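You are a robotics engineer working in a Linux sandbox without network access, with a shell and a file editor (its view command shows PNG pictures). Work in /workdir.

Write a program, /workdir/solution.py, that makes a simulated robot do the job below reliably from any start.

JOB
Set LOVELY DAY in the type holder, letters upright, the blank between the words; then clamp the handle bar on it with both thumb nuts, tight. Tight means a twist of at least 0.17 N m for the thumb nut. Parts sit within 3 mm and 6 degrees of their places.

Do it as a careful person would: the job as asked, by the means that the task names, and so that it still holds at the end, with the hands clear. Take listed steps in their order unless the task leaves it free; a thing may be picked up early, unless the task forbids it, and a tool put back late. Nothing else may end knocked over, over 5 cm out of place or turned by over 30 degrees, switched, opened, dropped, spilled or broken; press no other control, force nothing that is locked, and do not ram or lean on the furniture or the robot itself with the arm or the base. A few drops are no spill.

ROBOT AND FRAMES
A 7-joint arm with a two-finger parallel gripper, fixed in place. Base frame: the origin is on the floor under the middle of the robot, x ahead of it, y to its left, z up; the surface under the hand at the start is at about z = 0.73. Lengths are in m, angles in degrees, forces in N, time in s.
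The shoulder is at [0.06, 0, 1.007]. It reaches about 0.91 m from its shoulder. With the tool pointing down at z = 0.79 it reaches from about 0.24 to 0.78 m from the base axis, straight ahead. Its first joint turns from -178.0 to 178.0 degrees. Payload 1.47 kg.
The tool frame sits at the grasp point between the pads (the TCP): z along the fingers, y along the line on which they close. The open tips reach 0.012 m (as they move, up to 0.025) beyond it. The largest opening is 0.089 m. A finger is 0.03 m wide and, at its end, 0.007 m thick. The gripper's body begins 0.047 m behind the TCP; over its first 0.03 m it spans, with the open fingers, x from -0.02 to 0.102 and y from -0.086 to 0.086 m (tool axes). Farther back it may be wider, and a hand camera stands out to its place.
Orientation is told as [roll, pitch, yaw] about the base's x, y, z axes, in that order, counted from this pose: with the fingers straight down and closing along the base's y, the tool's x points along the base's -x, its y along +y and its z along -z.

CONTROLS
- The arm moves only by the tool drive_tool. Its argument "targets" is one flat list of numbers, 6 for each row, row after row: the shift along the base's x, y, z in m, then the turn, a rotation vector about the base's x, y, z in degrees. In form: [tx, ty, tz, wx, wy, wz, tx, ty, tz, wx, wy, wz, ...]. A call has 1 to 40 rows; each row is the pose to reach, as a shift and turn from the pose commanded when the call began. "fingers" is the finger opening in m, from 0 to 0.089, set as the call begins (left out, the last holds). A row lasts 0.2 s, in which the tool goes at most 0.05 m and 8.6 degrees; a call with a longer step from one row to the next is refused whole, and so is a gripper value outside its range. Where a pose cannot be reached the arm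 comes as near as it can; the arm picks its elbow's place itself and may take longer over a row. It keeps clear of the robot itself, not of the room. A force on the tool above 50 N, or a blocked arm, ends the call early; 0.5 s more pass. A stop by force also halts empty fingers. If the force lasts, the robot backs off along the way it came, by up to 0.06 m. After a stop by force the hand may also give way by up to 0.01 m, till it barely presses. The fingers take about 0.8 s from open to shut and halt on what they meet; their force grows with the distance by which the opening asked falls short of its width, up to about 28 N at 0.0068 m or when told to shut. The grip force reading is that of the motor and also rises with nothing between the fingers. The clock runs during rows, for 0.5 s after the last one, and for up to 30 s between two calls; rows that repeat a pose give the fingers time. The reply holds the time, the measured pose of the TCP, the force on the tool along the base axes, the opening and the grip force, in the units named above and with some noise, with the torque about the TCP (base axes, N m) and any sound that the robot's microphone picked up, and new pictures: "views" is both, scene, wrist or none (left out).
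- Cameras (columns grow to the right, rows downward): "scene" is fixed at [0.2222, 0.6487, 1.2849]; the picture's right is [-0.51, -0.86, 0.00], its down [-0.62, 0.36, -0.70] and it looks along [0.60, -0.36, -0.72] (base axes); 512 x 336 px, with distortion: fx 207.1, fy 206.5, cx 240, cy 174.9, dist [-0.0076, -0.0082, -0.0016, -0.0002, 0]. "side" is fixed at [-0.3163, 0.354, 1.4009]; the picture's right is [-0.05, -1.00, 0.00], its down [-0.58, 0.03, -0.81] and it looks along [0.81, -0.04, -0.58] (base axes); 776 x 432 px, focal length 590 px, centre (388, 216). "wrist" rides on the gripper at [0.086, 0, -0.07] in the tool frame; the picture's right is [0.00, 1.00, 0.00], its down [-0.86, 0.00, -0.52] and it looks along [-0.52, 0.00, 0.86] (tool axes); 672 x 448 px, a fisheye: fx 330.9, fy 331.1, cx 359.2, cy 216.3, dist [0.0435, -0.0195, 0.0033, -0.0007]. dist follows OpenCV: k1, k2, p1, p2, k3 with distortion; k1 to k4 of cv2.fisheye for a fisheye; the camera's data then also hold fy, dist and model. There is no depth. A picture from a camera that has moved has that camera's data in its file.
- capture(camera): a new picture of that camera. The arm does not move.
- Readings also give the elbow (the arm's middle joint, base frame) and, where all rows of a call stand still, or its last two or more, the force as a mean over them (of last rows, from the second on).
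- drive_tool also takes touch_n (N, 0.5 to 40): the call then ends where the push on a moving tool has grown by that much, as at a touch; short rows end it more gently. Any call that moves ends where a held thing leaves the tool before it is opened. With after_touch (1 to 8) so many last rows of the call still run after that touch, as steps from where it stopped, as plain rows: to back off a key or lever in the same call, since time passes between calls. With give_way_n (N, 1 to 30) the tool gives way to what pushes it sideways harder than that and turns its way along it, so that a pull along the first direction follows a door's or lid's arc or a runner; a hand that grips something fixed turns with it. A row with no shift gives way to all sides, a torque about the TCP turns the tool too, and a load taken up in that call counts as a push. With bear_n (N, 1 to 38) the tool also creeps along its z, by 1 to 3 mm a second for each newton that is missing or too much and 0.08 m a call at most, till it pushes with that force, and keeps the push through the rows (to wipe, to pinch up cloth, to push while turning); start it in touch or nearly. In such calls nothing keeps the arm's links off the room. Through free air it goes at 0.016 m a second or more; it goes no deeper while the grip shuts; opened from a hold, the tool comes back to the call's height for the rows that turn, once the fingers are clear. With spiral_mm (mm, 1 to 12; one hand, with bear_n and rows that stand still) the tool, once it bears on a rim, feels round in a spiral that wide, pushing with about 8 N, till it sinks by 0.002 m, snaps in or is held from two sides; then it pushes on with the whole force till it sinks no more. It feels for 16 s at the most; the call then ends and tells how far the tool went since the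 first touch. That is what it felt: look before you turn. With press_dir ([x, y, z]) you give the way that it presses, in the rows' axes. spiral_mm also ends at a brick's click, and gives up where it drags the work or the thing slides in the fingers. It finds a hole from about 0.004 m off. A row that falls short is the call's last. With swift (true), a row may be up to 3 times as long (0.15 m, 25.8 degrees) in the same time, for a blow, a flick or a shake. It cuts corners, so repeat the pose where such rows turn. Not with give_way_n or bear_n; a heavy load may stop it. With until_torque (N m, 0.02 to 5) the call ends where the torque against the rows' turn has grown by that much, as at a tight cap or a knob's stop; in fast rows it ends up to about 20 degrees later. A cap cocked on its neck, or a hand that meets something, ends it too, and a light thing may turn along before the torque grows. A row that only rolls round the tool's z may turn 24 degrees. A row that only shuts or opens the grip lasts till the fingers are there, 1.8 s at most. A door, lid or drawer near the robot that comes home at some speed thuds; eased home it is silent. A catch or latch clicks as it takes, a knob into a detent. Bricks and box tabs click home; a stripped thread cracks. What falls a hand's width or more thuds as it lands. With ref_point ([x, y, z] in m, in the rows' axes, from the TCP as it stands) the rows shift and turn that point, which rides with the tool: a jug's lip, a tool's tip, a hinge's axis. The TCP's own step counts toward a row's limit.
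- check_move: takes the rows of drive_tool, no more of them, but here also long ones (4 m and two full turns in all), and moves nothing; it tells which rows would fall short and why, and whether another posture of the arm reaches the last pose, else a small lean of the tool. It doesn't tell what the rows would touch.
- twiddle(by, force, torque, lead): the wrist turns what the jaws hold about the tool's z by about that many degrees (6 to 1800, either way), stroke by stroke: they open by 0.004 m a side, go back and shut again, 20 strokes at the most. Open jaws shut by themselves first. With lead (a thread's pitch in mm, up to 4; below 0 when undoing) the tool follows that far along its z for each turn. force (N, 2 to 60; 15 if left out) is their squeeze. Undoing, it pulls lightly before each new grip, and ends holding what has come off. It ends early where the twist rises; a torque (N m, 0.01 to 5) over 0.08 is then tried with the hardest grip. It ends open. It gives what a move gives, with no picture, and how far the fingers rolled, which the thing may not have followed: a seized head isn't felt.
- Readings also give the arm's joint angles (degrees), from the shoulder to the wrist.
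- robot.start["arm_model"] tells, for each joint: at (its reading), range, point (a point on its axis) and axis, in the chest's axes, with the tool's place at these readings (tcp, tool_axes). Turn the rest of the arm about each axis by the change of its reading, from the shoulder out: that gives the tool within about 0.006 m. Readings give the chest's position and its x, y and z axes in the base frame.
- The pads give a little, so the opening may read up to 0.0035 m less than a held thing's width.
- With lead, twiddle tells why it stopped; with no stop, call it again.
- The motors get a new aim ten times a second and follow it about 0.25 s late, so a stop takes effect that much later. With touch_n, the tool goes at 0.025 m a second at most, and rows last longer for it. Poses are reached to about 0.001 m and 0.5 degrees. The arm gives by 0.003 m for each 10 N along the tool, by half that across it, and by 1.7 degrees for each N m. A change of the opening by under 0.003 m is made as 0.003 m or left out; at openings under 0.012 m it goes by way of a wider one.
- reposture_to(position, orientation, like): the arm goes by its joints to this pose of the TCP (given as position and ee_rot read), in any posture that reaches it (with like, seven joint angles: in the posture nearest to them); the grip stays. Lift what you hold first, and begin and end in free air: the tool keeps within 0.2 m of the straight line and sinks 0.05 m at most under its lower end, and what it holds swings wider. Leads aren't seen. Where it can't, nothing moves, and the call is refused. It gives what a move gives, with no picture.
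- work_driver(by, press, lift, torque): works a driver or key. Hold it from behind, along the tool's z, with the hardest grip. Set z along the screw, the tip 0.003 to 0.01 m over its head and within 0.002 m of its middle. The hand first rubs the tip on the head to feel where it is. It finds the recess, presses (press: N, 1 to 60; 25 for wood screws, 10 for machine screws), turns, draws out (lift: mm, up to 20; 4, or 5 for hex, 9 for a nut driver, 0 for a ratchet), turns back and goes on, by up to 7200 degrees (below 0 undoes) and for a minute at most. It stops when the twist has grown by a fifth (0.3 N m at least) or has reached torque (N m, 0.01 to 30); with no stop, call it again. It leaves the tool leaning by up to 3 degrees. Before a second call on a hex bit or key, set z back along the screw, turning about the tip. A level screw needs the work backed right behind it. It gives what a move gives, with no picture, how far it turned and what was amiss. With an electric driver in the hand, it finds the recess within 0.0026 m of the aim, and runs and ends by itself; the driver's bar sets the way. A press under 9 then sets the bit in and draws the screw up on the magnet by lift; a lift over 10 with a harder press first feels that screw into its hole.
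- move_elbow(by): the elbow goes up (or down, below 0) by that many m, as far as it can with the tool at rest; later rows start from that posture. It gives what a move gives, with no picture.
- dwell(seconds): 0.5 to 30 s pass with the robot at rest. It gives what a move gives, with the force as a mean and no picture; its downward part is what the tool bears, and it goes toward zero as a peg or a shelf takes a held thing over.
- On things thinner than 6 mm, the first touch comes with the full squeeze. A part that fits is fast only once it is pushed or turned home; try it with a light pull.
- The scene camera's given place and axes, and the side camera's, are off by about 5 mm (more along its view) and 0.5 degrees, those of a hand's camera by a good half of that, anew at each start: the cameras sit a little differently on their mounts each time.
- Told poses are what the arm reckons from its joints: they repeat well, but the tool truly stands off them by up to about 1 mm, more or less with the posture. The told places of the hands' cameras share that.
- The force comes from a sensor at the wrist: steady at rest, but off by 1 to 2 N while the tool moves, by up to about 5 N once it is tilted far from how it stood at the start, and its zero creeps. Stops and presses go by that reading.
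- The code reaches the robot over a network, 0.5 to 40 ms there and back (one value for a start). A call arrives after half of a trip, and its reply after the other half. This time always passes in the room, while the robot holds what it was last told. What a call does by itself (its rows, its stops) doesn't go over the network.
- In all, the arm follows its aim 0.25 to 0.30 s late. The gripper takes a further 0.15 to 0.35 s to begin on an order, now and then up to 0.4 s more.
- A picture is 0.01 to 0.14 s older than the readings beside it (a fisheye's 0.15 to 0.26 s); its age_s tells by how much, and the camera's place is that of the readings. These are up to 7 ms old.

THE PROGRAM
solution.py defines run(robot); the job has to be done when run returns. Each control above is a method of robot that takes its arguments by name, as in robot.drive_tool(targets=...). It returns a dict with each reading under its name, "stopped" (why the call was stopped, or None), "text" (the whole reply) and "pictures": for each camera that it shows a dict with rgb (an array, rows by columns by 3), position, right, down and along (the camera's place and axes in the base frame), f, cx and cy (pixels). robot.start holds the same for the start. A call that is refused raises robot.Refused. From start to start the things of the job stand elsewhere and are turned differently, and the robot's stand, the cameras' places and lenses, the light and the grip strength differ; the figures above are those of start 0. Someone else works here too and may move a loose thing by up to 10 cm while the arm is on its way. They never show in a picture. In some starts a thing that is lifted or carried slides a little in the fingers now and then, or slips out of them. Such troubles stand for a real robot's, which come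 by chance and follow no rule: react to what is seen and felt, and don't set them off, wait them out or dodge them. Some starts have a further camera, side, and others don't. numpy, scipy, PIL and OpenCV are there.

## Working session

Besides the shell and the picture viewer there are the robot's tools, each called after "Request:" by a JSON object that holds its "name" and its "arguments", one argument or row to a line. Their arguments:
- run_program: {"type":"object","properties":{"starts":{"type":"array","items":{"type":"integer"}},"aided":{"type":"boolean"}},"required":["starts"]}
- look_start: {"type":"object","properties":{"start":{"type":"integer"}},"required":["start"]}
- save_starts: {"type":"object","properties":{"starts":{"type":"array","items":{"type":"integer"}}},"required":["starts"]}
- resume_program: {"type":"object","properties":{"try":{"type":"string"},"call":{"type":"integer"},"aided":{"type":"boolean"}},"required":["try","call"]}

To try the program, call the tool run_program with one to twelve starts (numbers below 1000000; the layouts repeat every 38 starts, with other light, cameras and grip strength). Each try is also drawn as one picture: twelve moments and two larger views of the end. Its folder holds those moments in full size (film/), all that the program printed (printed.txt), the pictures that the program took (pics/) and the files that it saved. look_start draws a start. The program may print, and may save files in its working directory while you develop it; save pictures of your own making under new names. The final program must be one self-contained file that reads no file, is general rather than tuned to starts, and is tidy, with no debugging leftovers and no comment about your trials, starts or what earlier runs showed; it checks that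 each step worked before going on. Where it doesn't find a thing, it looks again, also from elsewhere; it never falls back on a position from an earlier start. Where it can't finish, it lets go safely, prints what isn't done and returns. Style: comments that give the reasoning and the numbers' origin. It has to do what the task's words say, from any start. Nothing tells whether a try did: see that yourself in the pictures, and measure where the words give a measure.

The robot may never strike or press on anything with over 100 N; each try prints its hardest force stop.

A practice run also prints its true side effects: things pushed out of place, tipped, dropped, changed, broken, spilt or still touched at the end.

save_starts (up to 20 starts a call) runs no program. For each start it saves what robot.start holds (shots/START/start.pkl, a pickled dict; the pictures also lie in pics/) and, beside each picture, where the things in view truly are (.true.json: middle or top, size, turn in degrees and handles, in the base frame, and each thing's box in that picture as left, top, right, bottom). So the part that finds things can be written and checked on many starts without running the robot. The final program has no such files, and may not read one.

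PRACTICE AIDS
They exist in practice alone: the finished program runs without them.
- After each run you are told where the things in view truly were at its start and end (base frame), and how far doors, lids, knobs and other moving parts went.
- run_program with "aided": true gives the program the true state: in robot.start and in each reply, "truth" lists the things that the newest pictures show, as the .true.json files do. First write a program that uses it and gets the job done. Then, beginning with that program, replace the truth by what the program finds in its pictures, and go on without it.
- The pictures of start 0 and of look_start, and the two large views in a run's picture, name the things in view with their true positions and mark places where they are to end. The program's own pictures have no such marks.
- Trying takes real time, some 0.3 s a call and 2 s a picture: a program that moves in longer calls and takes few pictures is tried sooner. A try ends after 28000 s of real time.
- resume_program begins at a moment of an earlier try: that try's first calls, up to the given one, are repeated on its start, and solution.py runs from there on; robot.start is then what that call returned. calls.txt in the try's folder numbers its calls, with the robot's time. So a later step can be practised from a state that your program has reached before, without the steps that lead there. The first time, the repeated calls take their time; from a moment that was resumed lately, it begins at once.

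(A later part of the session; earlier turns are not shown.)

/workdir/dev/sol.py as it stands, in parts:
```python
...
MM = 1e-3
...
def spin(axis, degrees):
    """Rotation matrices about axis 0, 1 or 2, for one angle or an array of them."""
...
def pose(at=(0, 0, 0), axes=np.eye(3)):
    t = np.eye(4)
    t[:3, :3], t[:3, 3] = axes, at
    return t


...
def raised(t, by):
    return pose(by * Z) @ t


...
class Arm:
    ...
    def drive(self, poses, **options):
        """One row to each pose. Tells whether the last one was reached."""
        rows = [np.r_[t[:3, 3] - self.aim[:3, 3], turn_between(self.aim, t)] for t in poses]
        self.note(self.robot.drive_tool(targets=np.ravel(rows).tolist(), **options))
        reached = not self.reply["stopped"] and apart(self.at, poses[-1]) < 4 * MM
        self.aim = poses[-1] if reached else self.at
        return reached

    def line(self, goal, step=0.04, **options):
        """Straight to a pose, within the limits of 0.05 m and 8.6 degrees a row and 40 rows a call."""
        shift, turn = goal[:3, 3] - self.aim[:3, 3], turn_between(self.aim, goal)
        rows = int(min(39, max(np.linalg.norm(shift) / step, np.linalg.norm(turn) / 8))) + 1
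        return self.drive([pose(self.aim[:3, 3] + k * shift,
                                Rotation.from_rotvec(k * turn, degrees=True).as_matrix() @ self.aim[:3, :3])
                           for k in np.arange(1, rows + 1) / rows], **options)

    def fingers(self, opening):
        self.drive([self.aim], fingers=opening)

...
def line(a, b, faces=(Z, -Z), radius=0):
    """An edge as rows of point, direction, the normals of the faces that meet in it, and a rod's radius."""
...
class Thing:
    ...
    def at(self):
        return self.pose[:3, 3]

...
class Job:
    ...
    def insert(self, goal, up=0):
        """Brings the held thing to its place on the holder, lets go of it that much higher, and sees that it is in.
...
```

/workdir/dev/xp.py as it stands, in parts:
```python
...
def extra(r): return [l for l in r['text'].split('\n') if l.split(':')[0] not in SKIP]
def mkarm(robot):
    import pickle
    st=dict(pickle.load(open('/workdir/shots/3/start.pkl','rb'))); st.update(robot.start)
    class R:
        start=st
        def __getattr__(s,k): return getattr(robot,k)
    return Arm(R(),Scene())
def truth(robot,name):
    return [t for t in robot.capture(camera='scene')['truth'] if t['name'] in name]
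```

```bash
cd /workdir/runs; for s in 39 41 44; do echo == $s; cut -c1-190 028_start$s/trace.txt; done
```

```text
== 39
   57 SURVEY 15 holder rest block bar L Y D L V E Y O A nut nut _
   57 PICK L [517.9 184.1 746.7] tilt 0 grip [-0.0 -0.0 30.8] w 20
   95    refit L m 0.98 d [ 0.6 -0.6  0.0] r [ 0.0  0.0 -0.2] ERR [-0.5  0.5 -0.3] yaw -0 tilt 0/0
   99    lower short -0.6 xy [-0.3  0.2] tilt 0 [ 0.2 -0.2 -0.2] 
  108    held L ERR [-0.4 -0.1 -0.3] yaw 0 tilt 0/0 toolx [ 0.7 -0.7  0.0]
  108    refit holder m 0.60 d [0.5 0.1 0.0] r [0.0 0.0 0.0] ERR [-0.0  1.0  0.0] yaw 0 tilt 0/0
  112    lower short 15.9 xy [-0.1 -0.4] tilt 0 [ 0.3 -0.7  0.4] stopped in row 3: the force on the tool 
  116    eased 0.7 xy [-0.5 -1.1] [ 0.3 -0.1 -0.1] grip 28.0
  120    refit L m 0.98 d [-0.9 -0.4  0.0] r [0.0 0.0 0.0] ERR [-0.8  1.1 -0.2] yaw 0 tilt 0/0
  120 PICK O [559.0 112.2 746.7] tilt 0 grip [ 6.0  0.0 30.8] w 20
  124    refit O m 0.99 d [ 0.2 -0.4  0.0] r [ 0.0  0.0 -0.1] ERR [-0.7  0.8 -0.3] yaw 0 tilt 0/0
  128    lower short -0.2 xy [ 0.1 -0.0] tilt 0 [-0.2 -0.1  0.0] 
  135    held O ERR [-0.8  0.4 -0.6] yaw -1 tilt 0/0 toolx [-0.7  0.7  0.0]
  135    refit holder m 0.77 d [-1.1  0.1  0.0] r [0.0 0.0 0.0] ERR [-1.2  1.2  0.0] yaw 0 tilt 0/0
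  140    lower short 0.8 xy [ 0.4 -1.3] tilt 0 [ 0.9 -0.9  0.4] stopped in row 3: the force on the tool 
  140    eased -0.2 xy [ 0.4 -1.3] [ 0.9 -0.9  0.4] grip 27.8
  144    refit O m 0.98 d [ 0.2 -0.1  0.0] r [0.0 0.0 0.0] ERR [-0.7  1.4 -0.2] yaw 0 tilt 0/0
  144 PICK V [512.3 492.2 746.7] tilt 12 grip [-4.4 -0.0 35.5] w 20
  150    refit V m 0.98 d [-0.2 -0.1  0.0] r [0.0 0.0 0.2] ERR [-0.9  1.1 -0.3] yaw 0 tilt 0/0
  154    lower short -0.7 xy [ 0.4 -0.3] tilt 12 [ 0.0 -0.2 -0.1] 
  164    held V ERR [-0.5  0.4  0.3] yaw 0 tilt 0/0 toolx [ 0.7 -0.7 -0.2]
  164    refit holder m 0.83 d [0.2 0.0 0.0] r [0.0 0.0 0.0] ERR [-1.0  1.2  0.0] yaw 0 tilt 0/0
  169    lower short 15.9 xy [ 0.7 -0.4] tilt 12 [ 0.2 -0.3 -0.2] stopped in row 3: the force on the tool 
  187    eased -0.5 xy [-4.2 -7.9] [ 1.1 -0.9 10.1] grip 27.9
  191    refit V m 0.19 d [4.9 2.0 0.0] r [0.0 0.0 0.0] ERR [ 8.5 10.4 -0.2] yaw -1 tilt 0/0
  191 LET GO 0.036 None | the letter block is not where it should be
  240 SURVEY 15 holder rest block bar Y D L V L E O Y A nut nut _
  240 PICK E [684.7  95.7 746.7] tilt 0 grip [ 6.0  0.0 30.8] w 20
  276    refit E m 0.97 d [-0.2 -1.0  0.0] r [ 0.0  0.0 -0.1] ERR [-0.6  0.7 -0.3] yaw 0 tilt 0/0
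  278    lower short 0.2 xy [-0.2 -0.7] tilt 0 [-0.2 -0.3  0.1] 
  287    held E ERR [-0.2 -0.3  0.0] yaw -1 tilt 0/0 toolx [-0.7  0.7 -0.0]
  287    refit holder m 0.88 d [ 0.5 -0.5  0.0] r [0.0 0.0 0.0] ERR [-0.5  1.1  0.0] yaw 1 tilt 0/0
  290    lower short 15.7 xy [-0.4  0.1] tilt 0 [ 0.1 -0.4  0.1] stopped in row 2: the force on the tool 
  306    eased -0.2 xy [-5.4 -9.8] [-0.9  5.2  7.1] grip 27.8
  310    refit E m 0.29 d [ 0.3 -2.0  0.0] r [0.0 0.0 0.0] ERR [ 5.6  7.4 -0.2] yaw -1 tilt 0/0
  310 LET GO 0.036 None | the letter block is not where it should be
  357 SURVEY 15 holder rest block bar Y L L D V O Y A E nut nut _
  357 PICK L [537.2  62.1 746.7] tilt 0 grip [-6.0 -0.0 30.8] w 20
  393    refit L m 0.98 d [ 0.2 -0.4  0.0] r [ 0.0  0.0 -0.1] ERR [-0.6  1.7 -0.3] yaw -0 tilt 0/0
  397    lower short -0.6 xy [-0.1  0.4] tilt 0 [-0.1  0.0  0.2] 
  404    held L ERR [-0.7  1.0  0.1] yaw 0 tilt 0/0 toolx [ 0.8 -0.6  0.0]
  404    refit holder m 0.77 d [0.1 0.2 0.0] r [0.0 0.0 0.0] ERR [-0.4  1.3  0.0] yaw 0 tilt 0/0
  408    lower short 16.1 xy [-0.3  0.0] tilt 0 [-0.2 -0.7  0.3] stopped in row 3: the force on the tool 
  428    eased 0.0 xy [-2.4 -7.4] [ 7.3 -0.1  2.5] grip 28.2
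  432    refit L m 0.30 d [ 2.2 -2.5  0.0] r [0.0 0.0 0.0] ERR [ 3.1  5.3 -0.2] yaw 0 tilt 0/0
  432 LET GO 0.036 None | the letter block is not where it should be
== 41
   53 SURVEY 15 holder rest block bar Y L V O L Y D A E nut nut _
   53 PICK L [568.3 -18.1 746.7] tilt 0 grip [-0.0 -0.0 30.8] w 20
   91    refit L m 0.99 d [ 0.2 -0.3  0.0] r [ 0.0  0.0 -0.4] ERR [-0.5 -0.4 -0.3] yaw -0 tilt 0/0
   94    lower short 0.1 xy [-0.1 -0.1] tilt 0 [-0.1  0.0  0.0] 
  100    held L ERR [-0.5  0.3 -0.2] yaw -0 tilt 0/0 toolx [-0.6  0.8  0.0]
  100    refit holder m 0.57 d [ 0.3 -0.9  0.0] r [0.0 0.0 0.0] ERR [-0.7 -0.6  0.0] yaw -0 tilt 0/0
  103    lower short 15.8 xy [0.0 0.5] tilt 0 [-0.2  0.3  0.1] stopped in row 2: the force on the tool 
  107    eased 0.4 xy [-1.6  0.4] [ 0.2  0.2 -0.2] grip 27.5
  110    refit L m 0.98 d [-0.9  0.8  0.0] r [0.0 0.0 0.0] ERR [-0.0  0.2 -0.2] yaw -0 tilt 0/0
  110 PICK O [358.1  53.9 746.7] tilt 0 grip [ 6.0  0.0 30.8] w 20
  117    refit O m 0.99 d [-0.5 -0.3  0.0] r [0.0 0.0 0.0] ERR [-1.4 -0.5 -0.3] yaw 0 tilt 0/0
  120    lower short -0.1 xy [-0.6 -0.3] tilt 0 [-0.2  0.1  0.0] 
  128    held O ERR [-0.5  0.3 -0.1] yaw -0 tilt 0/0 toolx [-0.6  0.8  0.0]
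  128    refit holder m 0.77 d [-0.5  0.7  0.0] r [0.0 0.0 0.0] ERR [-1.2  0.1  0.0] yaw -0 tilt 0/0
  132    lower short 15.7 xy [-0.5  0.1] tilt 0 [ 0.0  0.0 -0.2] stopped in row 2: the force on the tool 
  142    eased 0.8 xy [-3.0  0.1] [ 0.3 -0.1 -0.3] grip 28.3
  146    refit O m 0.97 d [-1.6  0.1  0.0] r [0.0 0.0 0.0] ERR [-0.7 -0.3 -0.2] yaw -1 tilt 0/0
  146 PICK V [632.6 287.3 746.7] tilt 12 grip [ 8.3  0.0 32.0] w 20
  153    refit V m 0.97 d [0.6 0.7 0.0] r [ 0.0  0.0 -0.1] ERR [ 0.2 -1.0 -0.3] yaw -0 tilt 0/0
  156    lower short 0.1 xy [-0.5 -0.2] tilt 12 [ 0.2  0.0 -0.3] 
  162 LET GO 0.0 None | the letter block is not in the fingers
  216 SURVEY 15 holder rest block bar Y L L Y D O A E nut nut ?~ _
  216 PICK ? [594.7 262.6 740.2] tilt 36 grip [ 2.9  0.0 31.9] w 16
  251    refit ? m 0.57 d [0.1 0.4 0.0] r [ 0.0  0.0 -0.4] ERR [-0.1 -1.0  0.2] yaw -0 tilt 90/90
  254    lower short 0.0 xy [ 0.2 -0.4] tilt 36 [ 0.0  0.1 -0.6] 
  257 PARK [414.0 334.0 746.8]
  263 LET GO 0.0158 None | the arm finds no way through the air
  323 SURVEY 15 holder rest block bar Y L Y L D O A E nut nut ?~ _
  323 PICK ? [594.6 262.6 740.1] tilt 36 grip [ 2.9  0.0 31.9] w 16
  358    refit ? m 0.57 d [-0.1  0.8  0.0] r [ 0.0 -0.0 -0.8] ERR [-0.5 -0.7  0.1] yaw -1 tilt 90/90
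  361    lower short -0.3 xy [ 0.2 -0.0] tilt 36 [ 0.0  0.4 -0.5] 
  364 PARK [414.0 364.0 746.8]
  371 LET GO 0.0158 None | the arm finds no way through the air
== 44
   56 SURVEY 15 holder rest block bar Y L L V Y A O D E nut nut _
   56 PICK L [225.5 255.0 746.7] tilt 0 grip [ 0.0 -0.0 30.8] w 20
   91    refit L m 0.97 d [0.3 0.3 0.0] r [0.0 0.0 0.1] ERR [-0.2  0.2 -0.3] yaw 0 tilt 0/0
   93    lower short -0.7 xy [-0.4 -0.6] tilt 0 [0.4 0.4 0.5] 
  100    held L ERR [-0.3  0.2 -0.0] yaw -0 tilt 0/0 toolx [-0.7  0.7  0.0]
  100    refit holder m 0.58 d [0.0 0.2 0.0] r [0.0 0.0 0.0] ERR [0.0 0.7 0.0] yaw -0 tilt 0/0
  104    lower short 1.2 xy [ 0.1 -0.0] tilt 0 [0.3 0.1 1.1] stopped in row 2: the force on the tool 
  104    eased 0.2 xy [ 0.1 -0.0] [0.3 0.1 1.1] grip 25.2
  107    refit L m 0.98 d [-0.2  0.5  0.0] r [0.0 0.0 0.0] ERR [-0.1  0.5 -0.2] yaw -0 tilt 0/0
  107 PICK O [463.9  49.9 746.7] tilt 0 grip [-6.0 -0.0 30.8] w 20
  111    refit O m 0.98 d [0.0 0.7 0.0] r [ 0.0  0.0 -0.1] ERR [-0.1  0.6 -0.3] yaw -1 tilt 0/0
  114    lower short -0.1 xy [-0.5 -0.1] tilt 0 [0.3 0.3 0.1] 
  120    held O ERR [-0.3  0.6  0.1] yaw -0 tilt 1/0 toolx [ 0.7 -0.7 -0.0]
  120    refit holder m 0.57 d [ 0.0 -0.7  0.0] r [0.0 0.0 0.0] ERR [ 0.0 -0.0  0.0] yaw -0 tilt 0/0
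  124    lower short 1.1 xy [0.4 0.4] tilt 0 [2.1 0.5 1.0] 
  124    eased 0.1 xy [0.4 0.4] [2.1 0.5 1.0] grip 24.7
  127    refit O m 0.98 d [0.1 0.2 0.0] r [0.0 0.0 0.0] ERR [-0.1 -0.0 -0.2] yaw -0 tilt 0/0
  127 PICK V [500.0 447.9 746.7] tilt 12 grip [ 4.4  0.0 35.5] w 20
  132    refit V m 0.98 d [-0.1 -0.8  0.0] r [ 0.0  0.0 -0.1] ERR [-0.1  0.1 -0.3] yaw 0 tilt 0/0
  135    lower short 0.2 xy [-0.0  0.1] tilt 12 [0.3 0.3 0.4] 
  145    held V ERR [-0.2  0.0 -0.0] yaw 0 tilt 0/0 toolx [-0.7  0.7  0.2]
  145    refit holder m 0.82 d [-0.2  0.9  0.0] r [0.0 0.0 0.0] ERR [-0.1  0.9  0.0] yaw -0 tilt 0/0
  148    lower short 0.7 xy [ 0.2 -0.4] tilt 12 [-0.6 -0.7  2.0] 
  148    eased -0.3 xy [ 0.2 -0.4] [-0.6 -0.7  2.0] grip 24.6
  151    refit V m 0.97 d [-0.0  0.1  0.0] r [0.0 0.0 0.0] ERR [-0.6  0.2 -0.2] yaw -0 tilt 0/0
  151 PICK E [474.2 332.7 746.7] tilt 0 grip [ 6.0 -0.0 30.8] w 20
  155    refit E m 0.97 d [ 0.1 -0.2  0.0] r [ 0.0  0.0 -0.2] ERR [-0.6  0.5 -0.3] yaw 1 tilt 0/0
  158    lower short 0.4 xy [0.0 0.1] tilt 0 [0.2 0.4 0.2] 
  164    held E ERR [-0.4  0.4 -0.2] yaw -0 tilt 0/0 toolx [-0.7  0.7  0.0]
  164    refit holder m 0.87 d [-0.3 -1.1  0.0] r [0.0 0.0 0.0] ERR [-0.4 -0.2  0.0] yaw -0 tilt 0/0
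  168    lower short 1.0 xy [0.3 0.5] tilt 0 [1.1 1.1 0.7] stopped in row 2: the force on the tool 
  168    eased 0.0 xy [0.3 0.5] [1.1 1.1 0.7] grip 25.2
  171    refit E m 0.97 d [0.7 0.7 0.0] r [0.0 0.0 0.0] ERR [-0.3  0.3 -0.2] yaw -0 tilt 0/0
  171 PICK L [ 96.2 397.6 746.7] tilt 0 grip [ 6.0  0.0 30.8] w 20
  176    refit L m 0.98 d [0.5 0.7 0.0] r [ 0.0  0.0 -0.1] ERR [ 0.8  0.2 -0.3] yaw -0 tilt 0/0
  179    lower short 0.1 xy [ 0.2 -0.4] tilt 0 [0.3 0.1 0.2] 
  185    held L ERR [-0.3  0.1 -0.4] yaw 0 tilt 0/0 toolx [-0.7  0.7 -0.0]
  185    refit holder m 0.86 d [0.2 1.0 0.0] r [0.0 0.0 0.0] ERR [-0.2  0.8  0.0] yaw -0 tilt 0/0
  189    lower short 0.8 xy [-0.0  0.1] tilt 0 [ 0.5 -0.2  0.7] stopped in row 2: the force on the tool 
  189    eased -0.2 xy [-0.0  0.1] [ 0.5 -0.2  0.7] grip 25.0
  192    refit L m 0.98 d [0.4 0.1 0.0] r [0.0 0.0 0.0] ERR [ 0.3  0.1 -0.2] yaw -0 tilt 0/0
  192 PICK Y [442.8 183.0 746.7] tilt 0 grip [-6.0  0.0 30.8] w 20
  200    refit Y m 0.96 d [ 0.5 -0.6  0.0] r [ 0.0  0.0 -0.0] ERR [ 0.3  0.4 -0.3] yaw 0 tilt 0/0
  203    lower short -0.2 xy [-0.2 -0.6] tilt 0 [0.7 0.2 0.5] 
  208    held Y ERR [-0.5  0.6  0.2] yaw 0 tilt 0/0 toolx [ 0.7 -0.7  0.0]
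  208    refit holder m 0.74 d [-0.1  0.4  0.0] r [0.0 0.0 0.0] ERR [-0.3  1.2  0.0] yaw -0 tilt 0/0
  212    lower short 1.2 xy [ 0.2 -0.3] tilt 0 [ 0.6 -0.1  1.1] stopped in row 2: the force on the tool 
  212    eased 0.2 xy [ 0.2 -0.3] [ 0.6 -0.1  1.1] grip 24.3
  216    refit Y m 0.98 d [-0.1 -0.8  0.0] r [0.0 0.0 0.0] ERR [-0.5  0.2 -0.2] yaw 1 tilt 0/0
  216 PICK _ [384.2 341.8 744.9] tilt 0 grip [ 6.0  0.0 29.0] w 20
  220    refit _ m 0.50 d [ 0.4 -0.3  0.0] r [0.0 0.0 2.0] ERR [-0.4  0.4 -0.1] yaw 1 tilt 0/0
  222    lower short -0.1 xy [-0.5 -0.2] tilt 0 [0.1 0.0 0.5] 
  229    held _ ERR [ 0.1  0.5 -0.1] yaw -0 tilt 0/0 toolx [-0.7  0.7 -0.0]
  229    refit holder m 0.88 d [ 0.2 -0.3  0.0] r [0.0 0.0 0.0] ERR [-0.1  0.8  0.0] yaw -0 tilt 0/0
  233    lower short 0.9 xy [ 0.4 -0.2] tilt 0 [-0.6 -0.6  2.6] 
  233    eased -0.1 xy [ 0.4 -0.2] [-0.6 -0.6  2.6] grip 24.7
  236    refit _ m 0.73 d [-0.0 -0.0  0.0] r [0.0 0.0 0.0] ERR [-0.5  0.1  0.5] yaw -0 tilt 0/0
  236 PICK D [624.8 187.0 746.7] tilt 0 grip [ 6.0  0.0 30.8] w 20
  241    refit D m 0.97 d [-0.5  0.1  0.0] r [ 0.0  0.0 -0.1] ERR [ 0.3  0.1 -0.3] yaw 0 tilt 0/0
  244    lower short 0.3 xy [-0.1 -0.1] tilt 0 [0.1 0.1 0.5] 
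  250    held D ERR [ 0.6 -0.6 -0.6] yaw 0 tilt 0/0 toolx [-0.7  0.7 -0.0]
  250    refit holder m 0.86 d [-0.1  0.1  0.0] r [0.0 0.0 0.0] ERR [-0.2  0.9  0.0] yaw -0 tilt 0/0
  254    lower short 0.7 xy [ 0.1 -0.6] tilt 0 [0.6 0.0 1.3] 
  254    eased -0.3 xy [ 0.1 -0.6] [0.6 0.0 1.3] grip 25.0
  257    refit D m 0.98 d [ 0.1 -0.0  0.0] r [0.0 0.0 0.0] ERR [ 0.2  0.6 -0.2] yaw -0 tilt 0/0
  257 PICK A [155.9 391.8 746.7] tilt 0 grip [ 6.0  0.0 30.8] w 20
  264    refit A m 0.96 d [ 0.2 -0.2  0.0] r [ 0.0  0.0 -0.1] ERR [ 0.1 -0.4 -0.3] yaw -0 tilt 0/0
  266    lower short 0.0 xy [-0.3 -0.2] tilt 0 [0.1 0.1 0.4] 
  274    held A ERR [-0.1  0.1  0.6] yaw -0 tilt 0/0 toolx [-0.7  0.7  0.0]
  274    refit holder m 0.89 d [0.0 0.1 0.0] r [0.0 0.0 0.0] ERR [-0.2  1.0  0.0] yaw -0 tilt 0/0
  278    lower short 11.0 xy [-0.0 -0.7] tilt 0 [0.3 0.0 0.6] stopped in row 2: the force on the tool 
  296    eased 0.0 xy [-3.0 -5.7] [-8.2 -2.7 10.9] grip 25.0
  300    refit A m 0.96 d [-3.4 -5.3  0.0] r [0.0 0.0 0.0] ERR [-0.4 -0.0 -0.2] yaw 1 tilt 0/0
  300 LET GO 0.036 None | the letter block has not settled in its place
  348 SURVEY 15 holder rest block bar L O Y Y V E D A L nut nut _~
  348 LET GO 0.0888 None | no way was found to move the blank block
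  430 SURVEY 15 holder rest block bar Y O L Y V D E A L nut nut _~
  430 LET GO 0.0888 None | no way was found to move the blank block
```

```bash
cd /workdir/runs; ls 028_start44 028_start44/film | head -80; grep -n "spiral" 028_start44/calls.txt | cut -c1-400; grep -n "spiral" 028_start39/calls.txt | cut -c1-400; cat ../dev/xp.py; cat ../dev/fv.py
```

```text
028_start44:
calls.txt
film
film.png
fit001.pkl
fit002.pkl
fit003.pkl
fit004.pkl
fit005.pkl
fit006.pkl
fit007.pkl
fit008.pkl
fit009.pkl
fit010.pkl
fit011.pkl
fit012.pkl
fit013.pkl
fit014.pkl
fit015.pkl
fit016.pkl
fit017.pkl
fit018.pkl
fit019.pkl
fit020.pkl
fit021.pkl
fit022.pkl
fit023.pkl
fit024.pkl
fit025.pkl
fit026.pkl
fit027.pkl
pics
printed.txt
solution.py
trace.txt

028_start44/film:
00_0s.png
01_23s.png
02_40s.png
03_93s.png
04_111s.png
05_143s.png
06_168s.png
07_212s.png
08_250s.png
09_313s.png
10_379s.png
11_462s.png
import sys; sys.path.insert(0,'/workdir/dev')
from sol import *
np.set_printoptions(precision=2,suppress=True,linewidth=200)
SKIP=('clock','position','ee_rot','contact_force','mean force','moment','width','grip_force','joint angles','elbow','chest position','chest axes',"joints allow a turn about the tool's z of")
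def extra(r): return [l for l in r['text'].split('\n') if l.split(':')[0] not in SKIP]
def mkarm(robot):
    import pickle
    st=dict(pickle.load(open('/workdir/shots/3/start.pkl','rb'))); st.update(robot.start)
    class R:
        start=st
        def __getattr__(s,k): return getattr(robot,k)
    return Arm(R(),Scene())
def truth(robot,name):
    return [t for t in robot.capture(camera='scene')['truth'] if t['name'] in name]
"""view a saved fit"""
import sys,pickle,glob; sys.path.insert(0,'/workdir/dev')
from sol import *
np.set_printoptions(precision=2,suppress=True,linewidth=200)
KINDS={k.name:k for k in (LETTER,BLANK,NUT,HOLDER,BAR,REST,NUT_BLOCK)}
def load(f):
    d=pickle.load(open(f,'rb'))
    p=Picture(d['reply']['pictures']['wrist'],d['at']@hand_boxes(d['reply']['width'])); p.eye=p.told@d['askew']
    d['pic']=p; d['rgb']=np.asarray(d['reply']['pictures']['wrist']['rgb'])
    d['things']=[Thing(KINDS[k],w,l) for k,w,l in d['things']]
    d['thing']=Thing(KINDS[d['kind']],d['pose'],d['letter'])
    return d
def crop(d,centre,half,scale,overlays=(),gamma=0.6):
    p=d['pic']; u,v=p.project(np.array(centre)); x0,y0=int(u-half[0]),int(v-half[1])
    M=np.array([[scale,0,-x0*scale+(scale-1)/2],[0,scale,-y0*scale+(scale-1)/2]],float)
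    im=cv2.warpAffine((255*(d['rgb'][...,::-1]/255.)**gamma).astype(np.uint8),M,(int(2*half[0]*scale),int(2*half[1]*scale)),flags=cv2.INTER_CUBIC)
    for pts,col in overlays:
        for q in p.project(pts):
            q=M@[q[0],q[1],1]
            if abs(q).max()<5000: cv2.circle(im,(int(q[0]*8),int(q[1]*8)),10,col,-1,cv2.LINE_AA,3)
    return im
def edgepts(kind,where,p):
    e=placed(where,kind.edges); view=p.eye[:3,3]-e[:,:3]
    f=np.maximum((view*e[:,6:9]).sum(1),(view*e[:,9:12]).sum(1))>0
    return (e[:,:3]+e[:,12:]*unit(np.cross(e[:,3:6],view)))[f]
```

```bash
cd /workdir/runs; sed -n 150,185p 028_start44/calls.txt | cut -c1-200; echo; sed -n 50,85p 028_start39/calls.txt | cut -c1-200; ls 028_start44/pics | tail -50
```

```text
150 302.2 s drive_tool
151 303.5 s drive_tool
152 305.6 s reposture_to
153 306.4 s drive_tool
154 308.1 s reposture_to
155 308.9 s drive_tool
156 311.0 s reposture_to
157 312.6 s drive_tool
158 314.0 s reposture_to
159 314.8 s drive_tool
160 316.9 s reposture_to
161 318.4 s drive_tool
162 321.0 s reposture_to
163 321.7 s drive_tool
164 323.9 s reposture_to
165 325.4 s drive_tool
166 326.9 s reposture_to
167 327.7 s drive_tool
168 329.2 s reposture_to
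169 329.9 s drive_tool
170 331.6 s reposture_to
171 332.3 s drive_tool
172 336.8 s reposture_to
173 337.6 s drive_tool
174 339.8 s reposture_to
175 340.5 s drive_tool
176 342.6 s reposture_to
177 344.1 s drive_tool
178 345.5 s reposture_to
179 346.3 s drive_tool
180 347.6 s reposture_to
181 348.3 s drive_tool
182 379.1 s drive_tool
183 379.8 s drive_tool
184 380.6 s drive_tool
185 384.5 s reposture_to

50 121.0 s drive_tool
51 123.0 s reposture_to
52 123.8 s drive_tool
53 127.8 s drive_tool
54 128.9 s drive_tool
55 130.9 s drive_tool
56 134.0 s reposture_to
57 134.8 s drive_tool
58 140.1 s drive_tool
59 141.4 s drive_tool
60 143.2 s drive_tool
61 143.9 s drive_tool
62 145.2 s drive_tool
63 147.3 s reposture_to
64 149.1 s drive_tool
65 149.8 s drive_tool
66 153.8 s drive_tool
67 155.2 s drive_tool
68 157.3 s drive_tool
69 158.1 s drive_tool
70 162.6 s reposture_to
71 163.4 s reposture_to
72 164.2 s drive_tool
73 168.9 s drive_tool
74 186.3 s drive_tool
75 187.1 s drive_tool
76 188.7 s drive_tool
77 190.4 s drive_tool
78 191.2 s drive_tool
79 192.4 s drive_tool
80 193.2 s drive_tool
81 194.6 s drive_tool
82 197.4 s reposture_to
83 198.1 s drive_tool
84 199.9 s reposture_to
85 200.7 s drive_tool
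195_wrist.json
195_wrist.png
197_wrist.json
197_wrist.png
199_wrist.json
199_wrist.png
202_wrist.json
202_wrist.png
204_wrist.json
204_wrist.png
206_wrist.json
206_wrist.png
208_wrist.json
208_wrist.png
210_wrist.json
210_wrist.png
212_wrist.json
212_wrist.png
215_wrist.json
215_wrist.png
222_wrist.json
222_wrist.png
224_wrist.json
224_wrist.png
226_wrist.json
226_wrist.png
228_wrist.json
228_wrist.png
230_wrist.json
230_wrist.png
233_wrist.json
233_wrist.png
235_wrist.json
235_wrist.png
237_wrist.json
237_wrist.png
239_wrist.json
239_wrist.png
241_wrist.json
241_wrist.png
243_wrist.json
243_wrist.png
245_wrist.json
245_wrist.png
248_wrist.json
248_wrist.png
250_wrist.json
250_wrist.png
252_wrist.json
252_wrist.png
```

```bash
cd /workdir; cat > solution.py <<'EOF'
import sys; sys.path.insert(0,'/workdir/dev')
from xp import *
def run(robot):
    arm=mkarm(robot); base=arm.at.copy()
    print('start',base[:3,3]*1e3,base[:3,0],extra(robot.start)[:3])
    def still():
        arm.drive([arm.aim]*3); return arm.force.copy(),np.array(arm.reply['moment'])
    top=raised(base,4*MM)
    R=spin(2,-45)
    for dx,dy in [(0,0),(1.5,0),(-1.5,0),(0,1.5),(0,-1.5),(0.7,0),(-0.7,0),(0,0.7),(0,-0.7),(3,0),(0,3)]:
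        t=pose(R@[dx*MM,dy*MM,0])@top
        arm.line(t); f0,m0=still(); p0=arm.at[:3,3].copy()
        arm.line(raised(t,-8*MM),touch_n=4); f1,m1=arm.force.copy(),np.array(arm.reply['moment']); z1=arm.at[2,3]-base[2,3]
        s='%5.1f %5.1f at %s z %.1f'%(dx,dy,R.T@(arm.at[:3,3]-base[:3,3])*1e3,z1*1e3)
        if z1>-2.5*MM:
            arm.line(raised(arm.at,-3*MM)); f,m=still(); f=f-f0; m=m-m0
            lever=np.array([0,0,-0.0455]); mm=m-np.cross(lever,f)
            s+=' | z %.1f f %s m %s cop %s'%((arm.at[2,3]-base[2,3])*1e3,f,m*100,R.T@(np.array([-mm[1],mm[0],0])/f[2]*1e3+arm.at[:3,3]*0))
        print(s,'t %.0f'%arm.reply['clock'])
        arm.line(raised(arm.aim,top[2,3]-arm.aim[2,3]))
    print(truth(robot,['type holder']))
    arm.line(base,touch_n=4)
    arm.drive([arm.aim] * 2, bear_n=8, spiral_mm=4, press_dir=[0, 0, -1])
    print(arm.reply['text'])
EOF
```

```text
(no output)
```

Request:
{"name": "resume_program", "arguments": {
  "try": "028_start39",
  "call": 73,
  "aided": true
}}

```text
start 39: the program ran to its end; ended at 242 s after 59 calls; force stops 0; side effects: type v is still touched; picture: runs/029_start39/film.png
truly, at the start (base frame, m): type holder middle [0.562, 0.221, 0.756], turned -45.0 degrees; letter block middle [0.613, 0.321, 0.747], turned -59.0 degrees; letter block middle [0.347, 0.208, 0.747], turned 132.0 degrees; letter block middle [0.685, 0.094, 0.747], turned 80.0 degrees; blank block middle [0.266, 0.415, 0.745], turned 35.0 degrees; letter block middle [0.519, 0.183, 0.747], turned 141.0 degrees; letter block middle [0.366, 0.258, 0.747], turned 161.0 degrees; letter block middle [0.56, 0.111, 0.747], turned -180.0 degrees; letter block middle [0.554, 0.348, 0.747], turned 139.0 degrees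; letter block middle [0.513, 0.491, 0.747], turned -179.0 degrees; letter block middle [0.538, 0.06, 0.747], turned -81.0 degrees; handle bar middle [0.74, 0.215, 0.757], turned 141.0 degrees; thumb nut middle [0.853, 0.058, 0.738], turned -133.0 degrees; thumb nut middle [0.602, -0.009, 0.738], turned 162.0 degrees; type rest middle [0.408, 0.391, 0.739], turned -45.0 degrees
truly, at the end (base frame, m): type holder middle [0.56, 0.216, 0.756], turned -43.0 degrees; letter block middle [0.613, 0.321, 0.747], turned -59.0 degrees; letter block middle [0.347, 0.208, 0.747], turned 132.0 degrees; letter block middle [0.685, 0.094, 0.747], turned 80.0 degrees; blank block middle [0.266, 0.415, 0.745], turned 35.0 degrees; letter block middle [0.494, 0.278, 0.748], turned -43.0 degrees; letter block middle [0.366, 0.258, 0.747], turned 161.0 degrees; letter block middle [0.509, 0.265, 0.748], turned -43.0 degrees; letter block middle [0.554, 0.348, 0.747], turned 139.0 degrees; letter block middle [0.523, 0.25, 0.748], turned -44.0 degrees; letter block middle [0.538, 0.06, 0.747], turned -81.0 degrees; handle bar middle [0.74, 0.215, 0.757], turned 141.0 degrees; thumb nut middle [0.853, 0.058, 0.738], turned -133.0 degrees; thumb nut middle [0.602, -0.009, 0.738], turned 162.0 degrees; type rest middle [0.408, 0.391, 0.739], turned -45.0 degrees; nut block middle [0.744, 0.055, 0.741], turned -45.0 degrees
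start [534.2 248.8 797. ] [ 0.69 -0.69 -0.21] ["stopped in row 3: the force on the tool changed by as much as was asked; the commanded pose now lies on the row's line, as far along as the tool got"]
  0.0   0.0 at [-0.28 -0.14 -4.  ] z -4.0 t 172
  1.5   0.0 at [ 0.57 -0.14 -4.1 ] z -4.1 t 175
 -1.5   0.0 at [-1.91  0.64  1.6 ] z 1.6 | z 1.5 f [-1.68 -0.91  5.63] m [ 1. 10.  3.] cop [-9.42  3.5   0.  ] t 181
  0.0   1.5 at [-0.35  0.35  0.1 ] z 0.1 | z 0.0 f [-3.62 -3.43  6.59] m [ 5. 24.  9.] cop [-30.19  14.03   0.  ] t 187
  0.0  -1.5 at [ 0.35 -0.49 -4.3 ] z -4.3 t 190
  0.7   0.0 at [ 0.71  0.28 -4.6 ] z -4.6 t 194
 -0.7   0.0 at [-0.57  0.42  0.3 ] z 0.3 | z -3.0 f [ 0.25 -0.42 -0.26] m [-1. -2.  0.] cop [  1.32 -48.23   0.  ] t 199
  0.0   0.7 at [-0.07  0.64  0.3 ] z 0.3 | z -0.2 f [-1.96 -1.53  4.86] m [ 1. 12.  6.] cop [-16.07   7.1    0.  ] t 205
  0.0  -0.7 at [ 0.35  0.07 -4.  ] z -4.0 t 209
  3.0   0.0 at [2.83 0.14 1.3 ] z 1.3 | z 1.3 f [-2.12 -2.03  6.08] m [-3.  6. -1.] cop [-3.01 11.49  0.  ] t 214
  0.0   3.0 at [0.71 2.12 1.2 ] z 1.2 | z 1.1 f [-1.74 -2.05  6.91] m [3. 6. 0.] cop [-10.65  14.58   0.  ] t 221
[{'name': 'type holder', 'centre': [0.562, 0.221, 0.756], 'size': [0.264, 0.052, 0.052], 'yaw': -45.0, 'tilt': 0, 'foot_top_z': [0.73, 0.782]}]
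clock: 241.5
position: [0.5302, 0.2427, 0.7815]
ee_rot: [-1.1, -11.8, 135.7]
contact_force: [7.0, -2.6, 6.6]
mean force: [0.15, -0.94, 7.14]
moment: [0.06, -0.06, 0.02]
width: 0.0202
grip_force: 28.0
joint angles: [22.5, 28.5, 1.2, 110.7, 15.2, 45.3, 56.9]
elbow: [0.2313, 0.072, 1.2391]
joints allow a turn about the tool's z of: [130.0, -280.0]
the tool went since the first touch: [-0.0045, -0.0063, -0.0002]
chest position: [-0.0001, -0.0, 1.007]
chest axes: [[1.0, 0.0, 0.0], [0.0, 1.0, 0.0001], [0.0, -0.0001, 1.0]]
```

```bash
cd /workdir; cat > solution.py <<'EOF'
import sys; sys.path.insert(0,'/workdir/dev')
from xp import *
def run(robot):
    arm=mkarm(robot); base=arm.at.copy()
    top=raised(base,8*MM)
    R=spin(2,-45)
    def rel(): return R.T@(arm.at[:3,3]-base[:3,3])*1e3
    for dx,dy in [(0,0),(-1.5,0),(0,1.5),(2,0),(0,-2.5),(0,2.5),(-2,2),(2.5,-2.5),(-3,0),(0,0.8)]:
        t=pose(R@[dx*MM,dy*MM,0])@top
        arm.line(raised(t,10*MM)); arm.line(raised(t,-25*MM),touch_n=4); t0=arm.reply['clock']
        s='%5.1f %5.1f stop %s'%(dx,dy,rel())
        if rel()[2]>-13:
            arm.drive([arm.aim]*6,bear_n=10,press_dir=[0,0,-1]); arm.aim=arm.at
            s+=' | press %s f %s %.1fs'%(rel(),arm.force,arm.reply['clock']-t0)
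        if rel()[2]>-13:
            arm.drive([arm.aim] * 2, bear_n=8, spiral_mm=4, press_dir=[0, 0, -1]); arm.aim=arm.at
            s+=' | spiral %s f %s %.1fs %s'%(rel(),arm.force,arm.reply['clock']-t0,extra(arm.reply))
        arm.line(raised(arm.at,top[2,3]-arm.at[2,3]))
        h=truth(robot,['type holder'])[0]
        print(s,h['centre'],h['yaw'])
EOF
```

```text
(no output)
```

Request:
{"name": "resume_program", "arguments": {
  "try": "028_start39",
  "call": 73,
  "aided": true
}}

```text
start 39: the program ran to its end; ended at 343 s after 59 calls; force stops 0; side effects: type v is still touched; picture: runs/030_start39/film.png
truly, at the start (base frame, m): type holder middle [0.562, 0.221, 0.756], turned -45.0 degrees; letter block middle [0.613, 0.321, 0.747], turned -59.0 degrees; letter block middle [0.347, 0.208, 0.747], turned 132.0 degrees; letter block middle [0.685, 0.094, 0.747], turned 80.0 degrees; blank block middle [0.266, 0.415, 0.745], turned 35.0 degrees; letter block middle [0.519, 0.183, 0.747], turned 141.0 degrees; letter block middle [0.366, 0.258, 0.747], turned 161.0 degrees; letter block middle [0.56, 0.111, 0.747], turned -180.0 degrees; letter block middle [0.554, 0.348, 0.747], turned 139.0 degrees; letter block middle [0.513, 0.491, 0.747], turned -179.0 degrees; letter block middle [0.538, 0.06, 0.747], turned -81.0 degrees; handle bar middle [0.74, 0.215, 0.757], turned 141.0 degrees; thumb nut middle [0.853, 0.058, 0.738], turned -133.0 degrees; thumb nut middle [0.602, -0.009, 0.738], turned 162.0 degrees; type rest middle [0.408, 0.391, 0.739], turned -45.0 degrees
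truly, at the end (base frame, m): type holder middle [0.558, 0.217, 0.756], turned -43.0 degrees; letter block middle [0.613, 0.321, 0.747], turned -59.0 degrees; letter block middle [0.347, 0.208, 0.747], turned 132.0 degrees; letter block middle [0.685, 0.094, 0.747], turned 80.0 degrees; blank block middle [0.266, 0.415, 0.745], turned 35.0 degrees; letter block middle [0.492, 0.279, 0.748], turned -43.0 degrees; letter block middle [0.366, 0.258, 0.747], turned 161.0 degrees; letter block middle [0.507, 0.265, 0.748], turned -43.0 degrees; letter block middle [0.554, 0.348, 0.747], turned 139.0 degrees; letter block middle [0.527, 0.257, 0.768], turned -45.0 degrees; letter block middle [0.538, 0.06, 0.747], turned -81.0 degrees; handle bar middle [0.74, 0.215, 0.757], turned 141.0 degrees; thumb nut middle [0.853, 0.058, 0.738], turned -133.0 degrees; thumb nut middle [0.602, -0.009, 0.738], turned 162.0 degrees; type rest middle [0.408, 0.391, 0.739], turned -45.0 degrees; nut block middle [0.744, 0.055, 0.741], turned -45.0 degrees
  0.14 -5.4 ] f [-2.9  -2.52  6.81] 1.8s | spiral [  0.92  -4.74 -15.3 ] f [-0.11 -0.56  7.39] 19.5s ['the tool went since the first touch: [-0.0025, -0.0042, -0.0005]'] [0.559, 0.218, 0.756] -43.0
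  0.0   1.5 stop [-0.49  2.05  5.  ] | press [-0.35  2.76  4.7 ] f [-2.14 -1.46  9.  ] 1.8s | spiral [-0.21  2.33  4.5 ] f [-0.4  -0.78  7.92] 18.5s ['the tool went since the first touch: [-0.0003, -0.0004, -0.0003]'] [0.559, 0.218, 0.756] -43.0
  2.0   0.0 stop [ 1.63 -0.92  4.6 ] | press [1.91 0.21 4.5 ] f [-2.31 -1.71  9.13] 1.8s | spiral [ -2.33  -6.15 -10.6 ] f [-0.51 -0.68  6.88] 9.9s ['the tool went since the first touch: [-0.0076, -0.0013, -0.0154]', 'stopped in row 2: it sank and bears again, or is held from two sides; the commanded pose is now the measured one'] [0.558, 0.217, 0.756] -43.0
  0.0  -2.5 stop [-0.14 -2.55  4.8 ] | press [ 0.35 -1.2   4.9 ] f [-2.57 -1.62  9.17] 1.7s | spiral [ -2.76  -7.71 -11.2 ] f [-0.63 -0.33  6.83] 10.3s ['the tool went since the first touch: [-0.0067, -0.0024, -0.0159]', 'stopped in row 2: it sank and bears again, or is held from two sides; the commanded pose is now the measured one'] [0.558, 0.217, 0.756] -43.0
  0.0   2.5 stop [-0.    3.25  4.1 ] | press [0.42 4.24 3.9 ] f [-2.41 -1.45  8.86] 1.8s | spiral [0.14 4.24 3.7 ] f [-0.45 -0.59  7.98] 18.6s ['the tool went since the first touch: [-0.0002, 0.0001, -0.0001]'] [0.558, 0.217, 0.756] -43.0
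 -2.0   2.0 stop [-2.05  0.92  3.8 ] | press [-1.48  2.47  3.7 ] f [-2.49 -1.64  8.73] 1.7s | spiral [-1.91  2.19  3.7 ] f [-0.34 -0.65  7.96] 18.5s ['the tool went since the first touch: [-0.0004, 0.0001, 0.0]'] [0.558, 0.217, 0.756] -43.0
  2.5  -2.5 stop [ 2.55 -2.69  3.8 ] | press [ 3.11 -1.41  3.6 ] f [-2.72 -1.84  9.35] 1.7s | spiral [ -2.9   -6.72 -10.8 ] f [-1.54 -2.03  7.1 ] 9.1s ['the tool went since the first touch: [-0.008, 0.0006, -0.0143]', 'stopped in row 2: it sank and bears again, or is held from two sides; the commanded pose is now the measured one'] [0.558, 0.217, 0.756] -43.0
 -3.0   0.0 stop [-3.32  0.07  3.6 ] | press [-3.04  1.34  3.5 ] f [-2.3  -1.65  8.8 ] 1.8s | spiral [-3.11  1.13  3.  ] f [-0.12 -1.15  8.02] 18.5s ['the tool went since the first touch: [-0.0002, -0.0001, -0.0005]'] [0.558, 0.217, 0.756] -43.0
  0.0   0.8 stop [-0.78  1.06  3.2 ] | press [0.21 2.05 3.  ] f [-2.85 -1.09  8.91] 1.8s | spiral [-0.28  2.12  2.9 ] f [-0.3  -0.44  8.  ] 18.5s ['the tool went since the first touch: [-0.0003, 0.0004, -0.0001]'] [0.558, 0.217, 0.756] -43.0
```

```bash
cd /workdir
cat > solution.py <<'EOF'
import sys; sys.path.insert(0,'/workdir/dev')
from xp import *
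def run(robot):
    arm=mkarm(robot); base=arm.at.copy()
    R=spin(2,-45)
    seat=pose(R@[0.4*MM,-0.2*MM,-15.9*MM])@base
    def rel(): return R.T@(arm.at[:3,3]-seat[:3,3])*1e3
    for dx,dy in [(-1.2,0),(0,1.2),(1.5,0),(0,-1.8),(-1.5,1.5),(1.5,1.5),(0,2.3),(-2.3,0)]:
        tool=pose(R@[dx*MM,dy*MM,0])@seat
        arm.line(raised(tool,35*MM)); t0=arm.reply['clock']; s='%5.1f %5.1f'%(dx,dy)
        for k in range(24):
            aim=pose(spin(2,137.5*k)@X*0.6*MM*k**.5)@tool
            if k: arm.drive([raised(arm.at,6*MM),raised(aim,short+6*MM)])
            arm.line(raised(aim,-MM),touch_n=4); short=arm.at[2,3]-tool[2,3]
            c=R.T@(aim[:3,3]-seat[:3,3])*1e3; r=rel()
            s+=' (%.1f %.1f>%.1f %.1f %.1f)'%(c[0],c[1],*r)
            if short<13*MM: break
        arm.line(raised(arm.at,25*MM))
        h=truth(robot,['type holder'])[0]
        print(s,'%d pecks %.0fs'%(k,arm.reply['clock']-t0),h['centre'],h['yaw'])
    tool=pose(R@[0.3*MM,0.3*MM,0])@seat
    arm.line(raised(tool,35*MM)); arm.line(raised(tool,12.5*MM),touch_n=4); print(rel())
    arm.fingers(0.028); arm.line(raised(arm.at,0.05))
EOF
```

```text
(no output)
```

Request:
{"name": "resume_program", "arguments": {
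  "try": "028_start39",
  "call": 73,
  "aided": true
}}

```text
start 39: the program ran to its end; ended at 298 s after 124 calls; force stops 0; side effects: none; picture: runs/031_start39/film.png
truly, at the start (base frame, m): type holder middle [0.562, 0.221, 0.756], turned -45.0 degrees; letter block middle [0.613, 0.321, 0.747], turned -59.0 degrees; letter block middle [0.347, 0.208, 0.747], turned 132.0 degrees; letter block middle [0.685, 0.094, 0.747], turned 80.0 degrees; blank block middle [0.266, 0.415, 0.745], turned 35.0 degrees; letter block middle [0.519, 0.183, 0.747], turned 141.0 degrees; letter block middle [0.366, 0.258, 0.747], turned 161.0 degrees; letter block middle [0.56, 0.111, 0.747], turned -180.0 degrees; letter block middle [0.554, 0.348, 0.747], turned 139.0 degrees; letter block middle [0.513, 0.491, 0.747], turned -179.0 degrees; letter block middle [0.538, 0.06, 0.747], turned -81.0 degrees; handle bar middle [0.74, 0.215, 0.757], turned 141.0 degrees; thumb nut middle [0.853, 0.058, 0.738], turned -133.0 degrees; thumb nut middle [0.602, -0.009, 0.738], turned 162.0 degrees; type rest middle [0.408, 0.391, 0.739], turned -45.0 degrees
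truly, at the end (base frame, m): type holder middle [0.561, 0.221, 0.756], turned -45.0 degrees; letter block middle [0.613, 0.321, 0.747], turned -59.0 degrees; letter block middle [0.347, 0.208, 0.747], turned 132.0 degrees; letter block middle [0.685, 0.094, 0.747], turned 80.0 degrees; blank block middle [0.266, 0.415, 0.745], turned 35.0 degrees; letter block middle [0.497, 0.284, 0.748], turned -45.0 degrees; letter block middle [0.366, 0.258, 0.747], turned 161.0 degrees; letter block middle [0.511, 0.27, 0.748], turned -45.0 degrees; letter block middle [0.554, 0.348, 0.747], turned 139.0 degrees; letter block middle [0.526, 0.256, 0.748], turned -45.0 degrees; letter block middle [0.538, 0.06, 0.747], turned -81.0 degrees; handle bar middle [0.74, 0.215, 0.757], turned 141.0 degrees; thumb nut middle [0.853, 0.058, 0.738], turned -133.0 degrees; thumb nut middle [0.602, -0.009, 0.738], turned 162.0 degrees; type rest middle [0.408, 0.391, 0.739], turned -45.0 degrees; nut block middle [0.744, 0.055, 0.741], turned -45.0 degrees
 -1.2   0.0 (-1.2 0.0>-0.8 -0.3 7.9) 0 pecks 3s [0.562, 0.221, 0.756] -45.0
  0.0   1.2 (0.0 1.2>-2.4 0.9 16.9) (-0.6 1.2>0.5 0.8 16.8) (0.7 0.7>0.8 1.0 16.8) (-0.1 2.2>0.0 2.3 19.1) (-0.7 0.2>-0.5 0.1 0.7) 4 pecks 12s [0.562, 0.221, 0.756] -45.0
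  1.5   0.0 (1.5 0.0>1.0 0.3 16.5) (0.9 -0.0>0.9 0.4 16.4) (2.2 -0.5>2.4 -0.4 20.0) (1.4 1.0>0.9 0.3 18.3) (0.8 -1.0>0.8 -0.6 15.9) (2.8 0.3>4.1 -0.0 19.4) (0.2 0.7>-0.1 0.5 14.7) (2.0 -1.5>1.2 -0.2 18.2) (2.2 1.5>1.9 0.3 19.0) (-0.2 -0.7>0.6 -0.4 14.9) (3.3 -0.6>3.3 -0.9 18.7) (0.6 1.8>0.5 2.4 15.7) (1.0 -2.0>0.7 -1.6 15.1) (3.3 1.2>3.8 0.3 18.5) (-0.7 0.4>-1.3 0.4 2.2) 14 pecks 33s [0.562, 0.221, 0.756] -45.0
  0.0  -1.8 (0.0 -1.8>0.3 -1.5 14.5) (-0.6 -1.8>-0.4 -2.5 15.5) (0.7 -2.3>0.3 -1.9 16.9) (-0.1 -0.8>0.0 -0.8 13.5) (-0.7 -2.8>-0.2 -2.6 15.0) (1.3 -1.5>0.5 -1.3 14.4) (-1.3 -1.1>-0.8 -0.7 13.8) (0.5 -3.3>0.8 -4.0 18.1) (0.7 -0.3>-0.1 -0.4 13.0) (-1.7 -2.5>-0.9 -2.7 15.1) (1.8 -2.4>0.9 -2.0 13.9) (-0.9 -0.0>-0.8 -0.2 13.0) (-0.5 -3.8>-0.0 -4.1 17.9) (1.8 -0.6>1.0 0.2 13.6) (-2.2 -1.4>-1.5 -1.0 11.0) 14 pecks 33s [0.562, 0.221, 0.756] -45.0
 -1.5   1.5 (-1.5 1.5>-1.5 0.1 13.5) (-2.1 1.5>-2.5 0.8 13.9) (-0.8 1.0>-0.6 1.4 16.3) (-1.6 2.5>-1.6 3.1 17.1) (-2.2 0.5>-1.1 -0.2 -0.8) 4 pecks 12s [0.562, 0.221, 0.756] -45.0
  1.5   1.5 (1.5 1.5>0.3 0.8 13.0) (0.9 1.5>2.3 2.2 16.5) (2.2 1.0>2.3 0.6 16.2) (1.4 2.5>0.8 2.3 16.3) (0.8 0.5>0.3 0.6 12.7) 4 pecks 11s [0.562, 0.221, 0.756] -45.0
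  0.0   2.3 (-0.0 2.3>0.4 1.8 15.1) (-0.6 2.3>-0.1 3.3 16.4) (0.7 1.8>0.2 1.4 12.8) 2 pecks 7s [0.562, 0.221, 0.756] -45.0
 -2.3   0.0 (-2.3 0.0>-2.6 0.3 13.9) (-2.9 -0.0>-1.7 -0.2 13.2) (-1.6 -0.5>-1.3 -0.7 3.0) 2 pecks 7s [0.561, 0.221, 0.756] -45.0
[-0.47  0.55 14.7 ]
```

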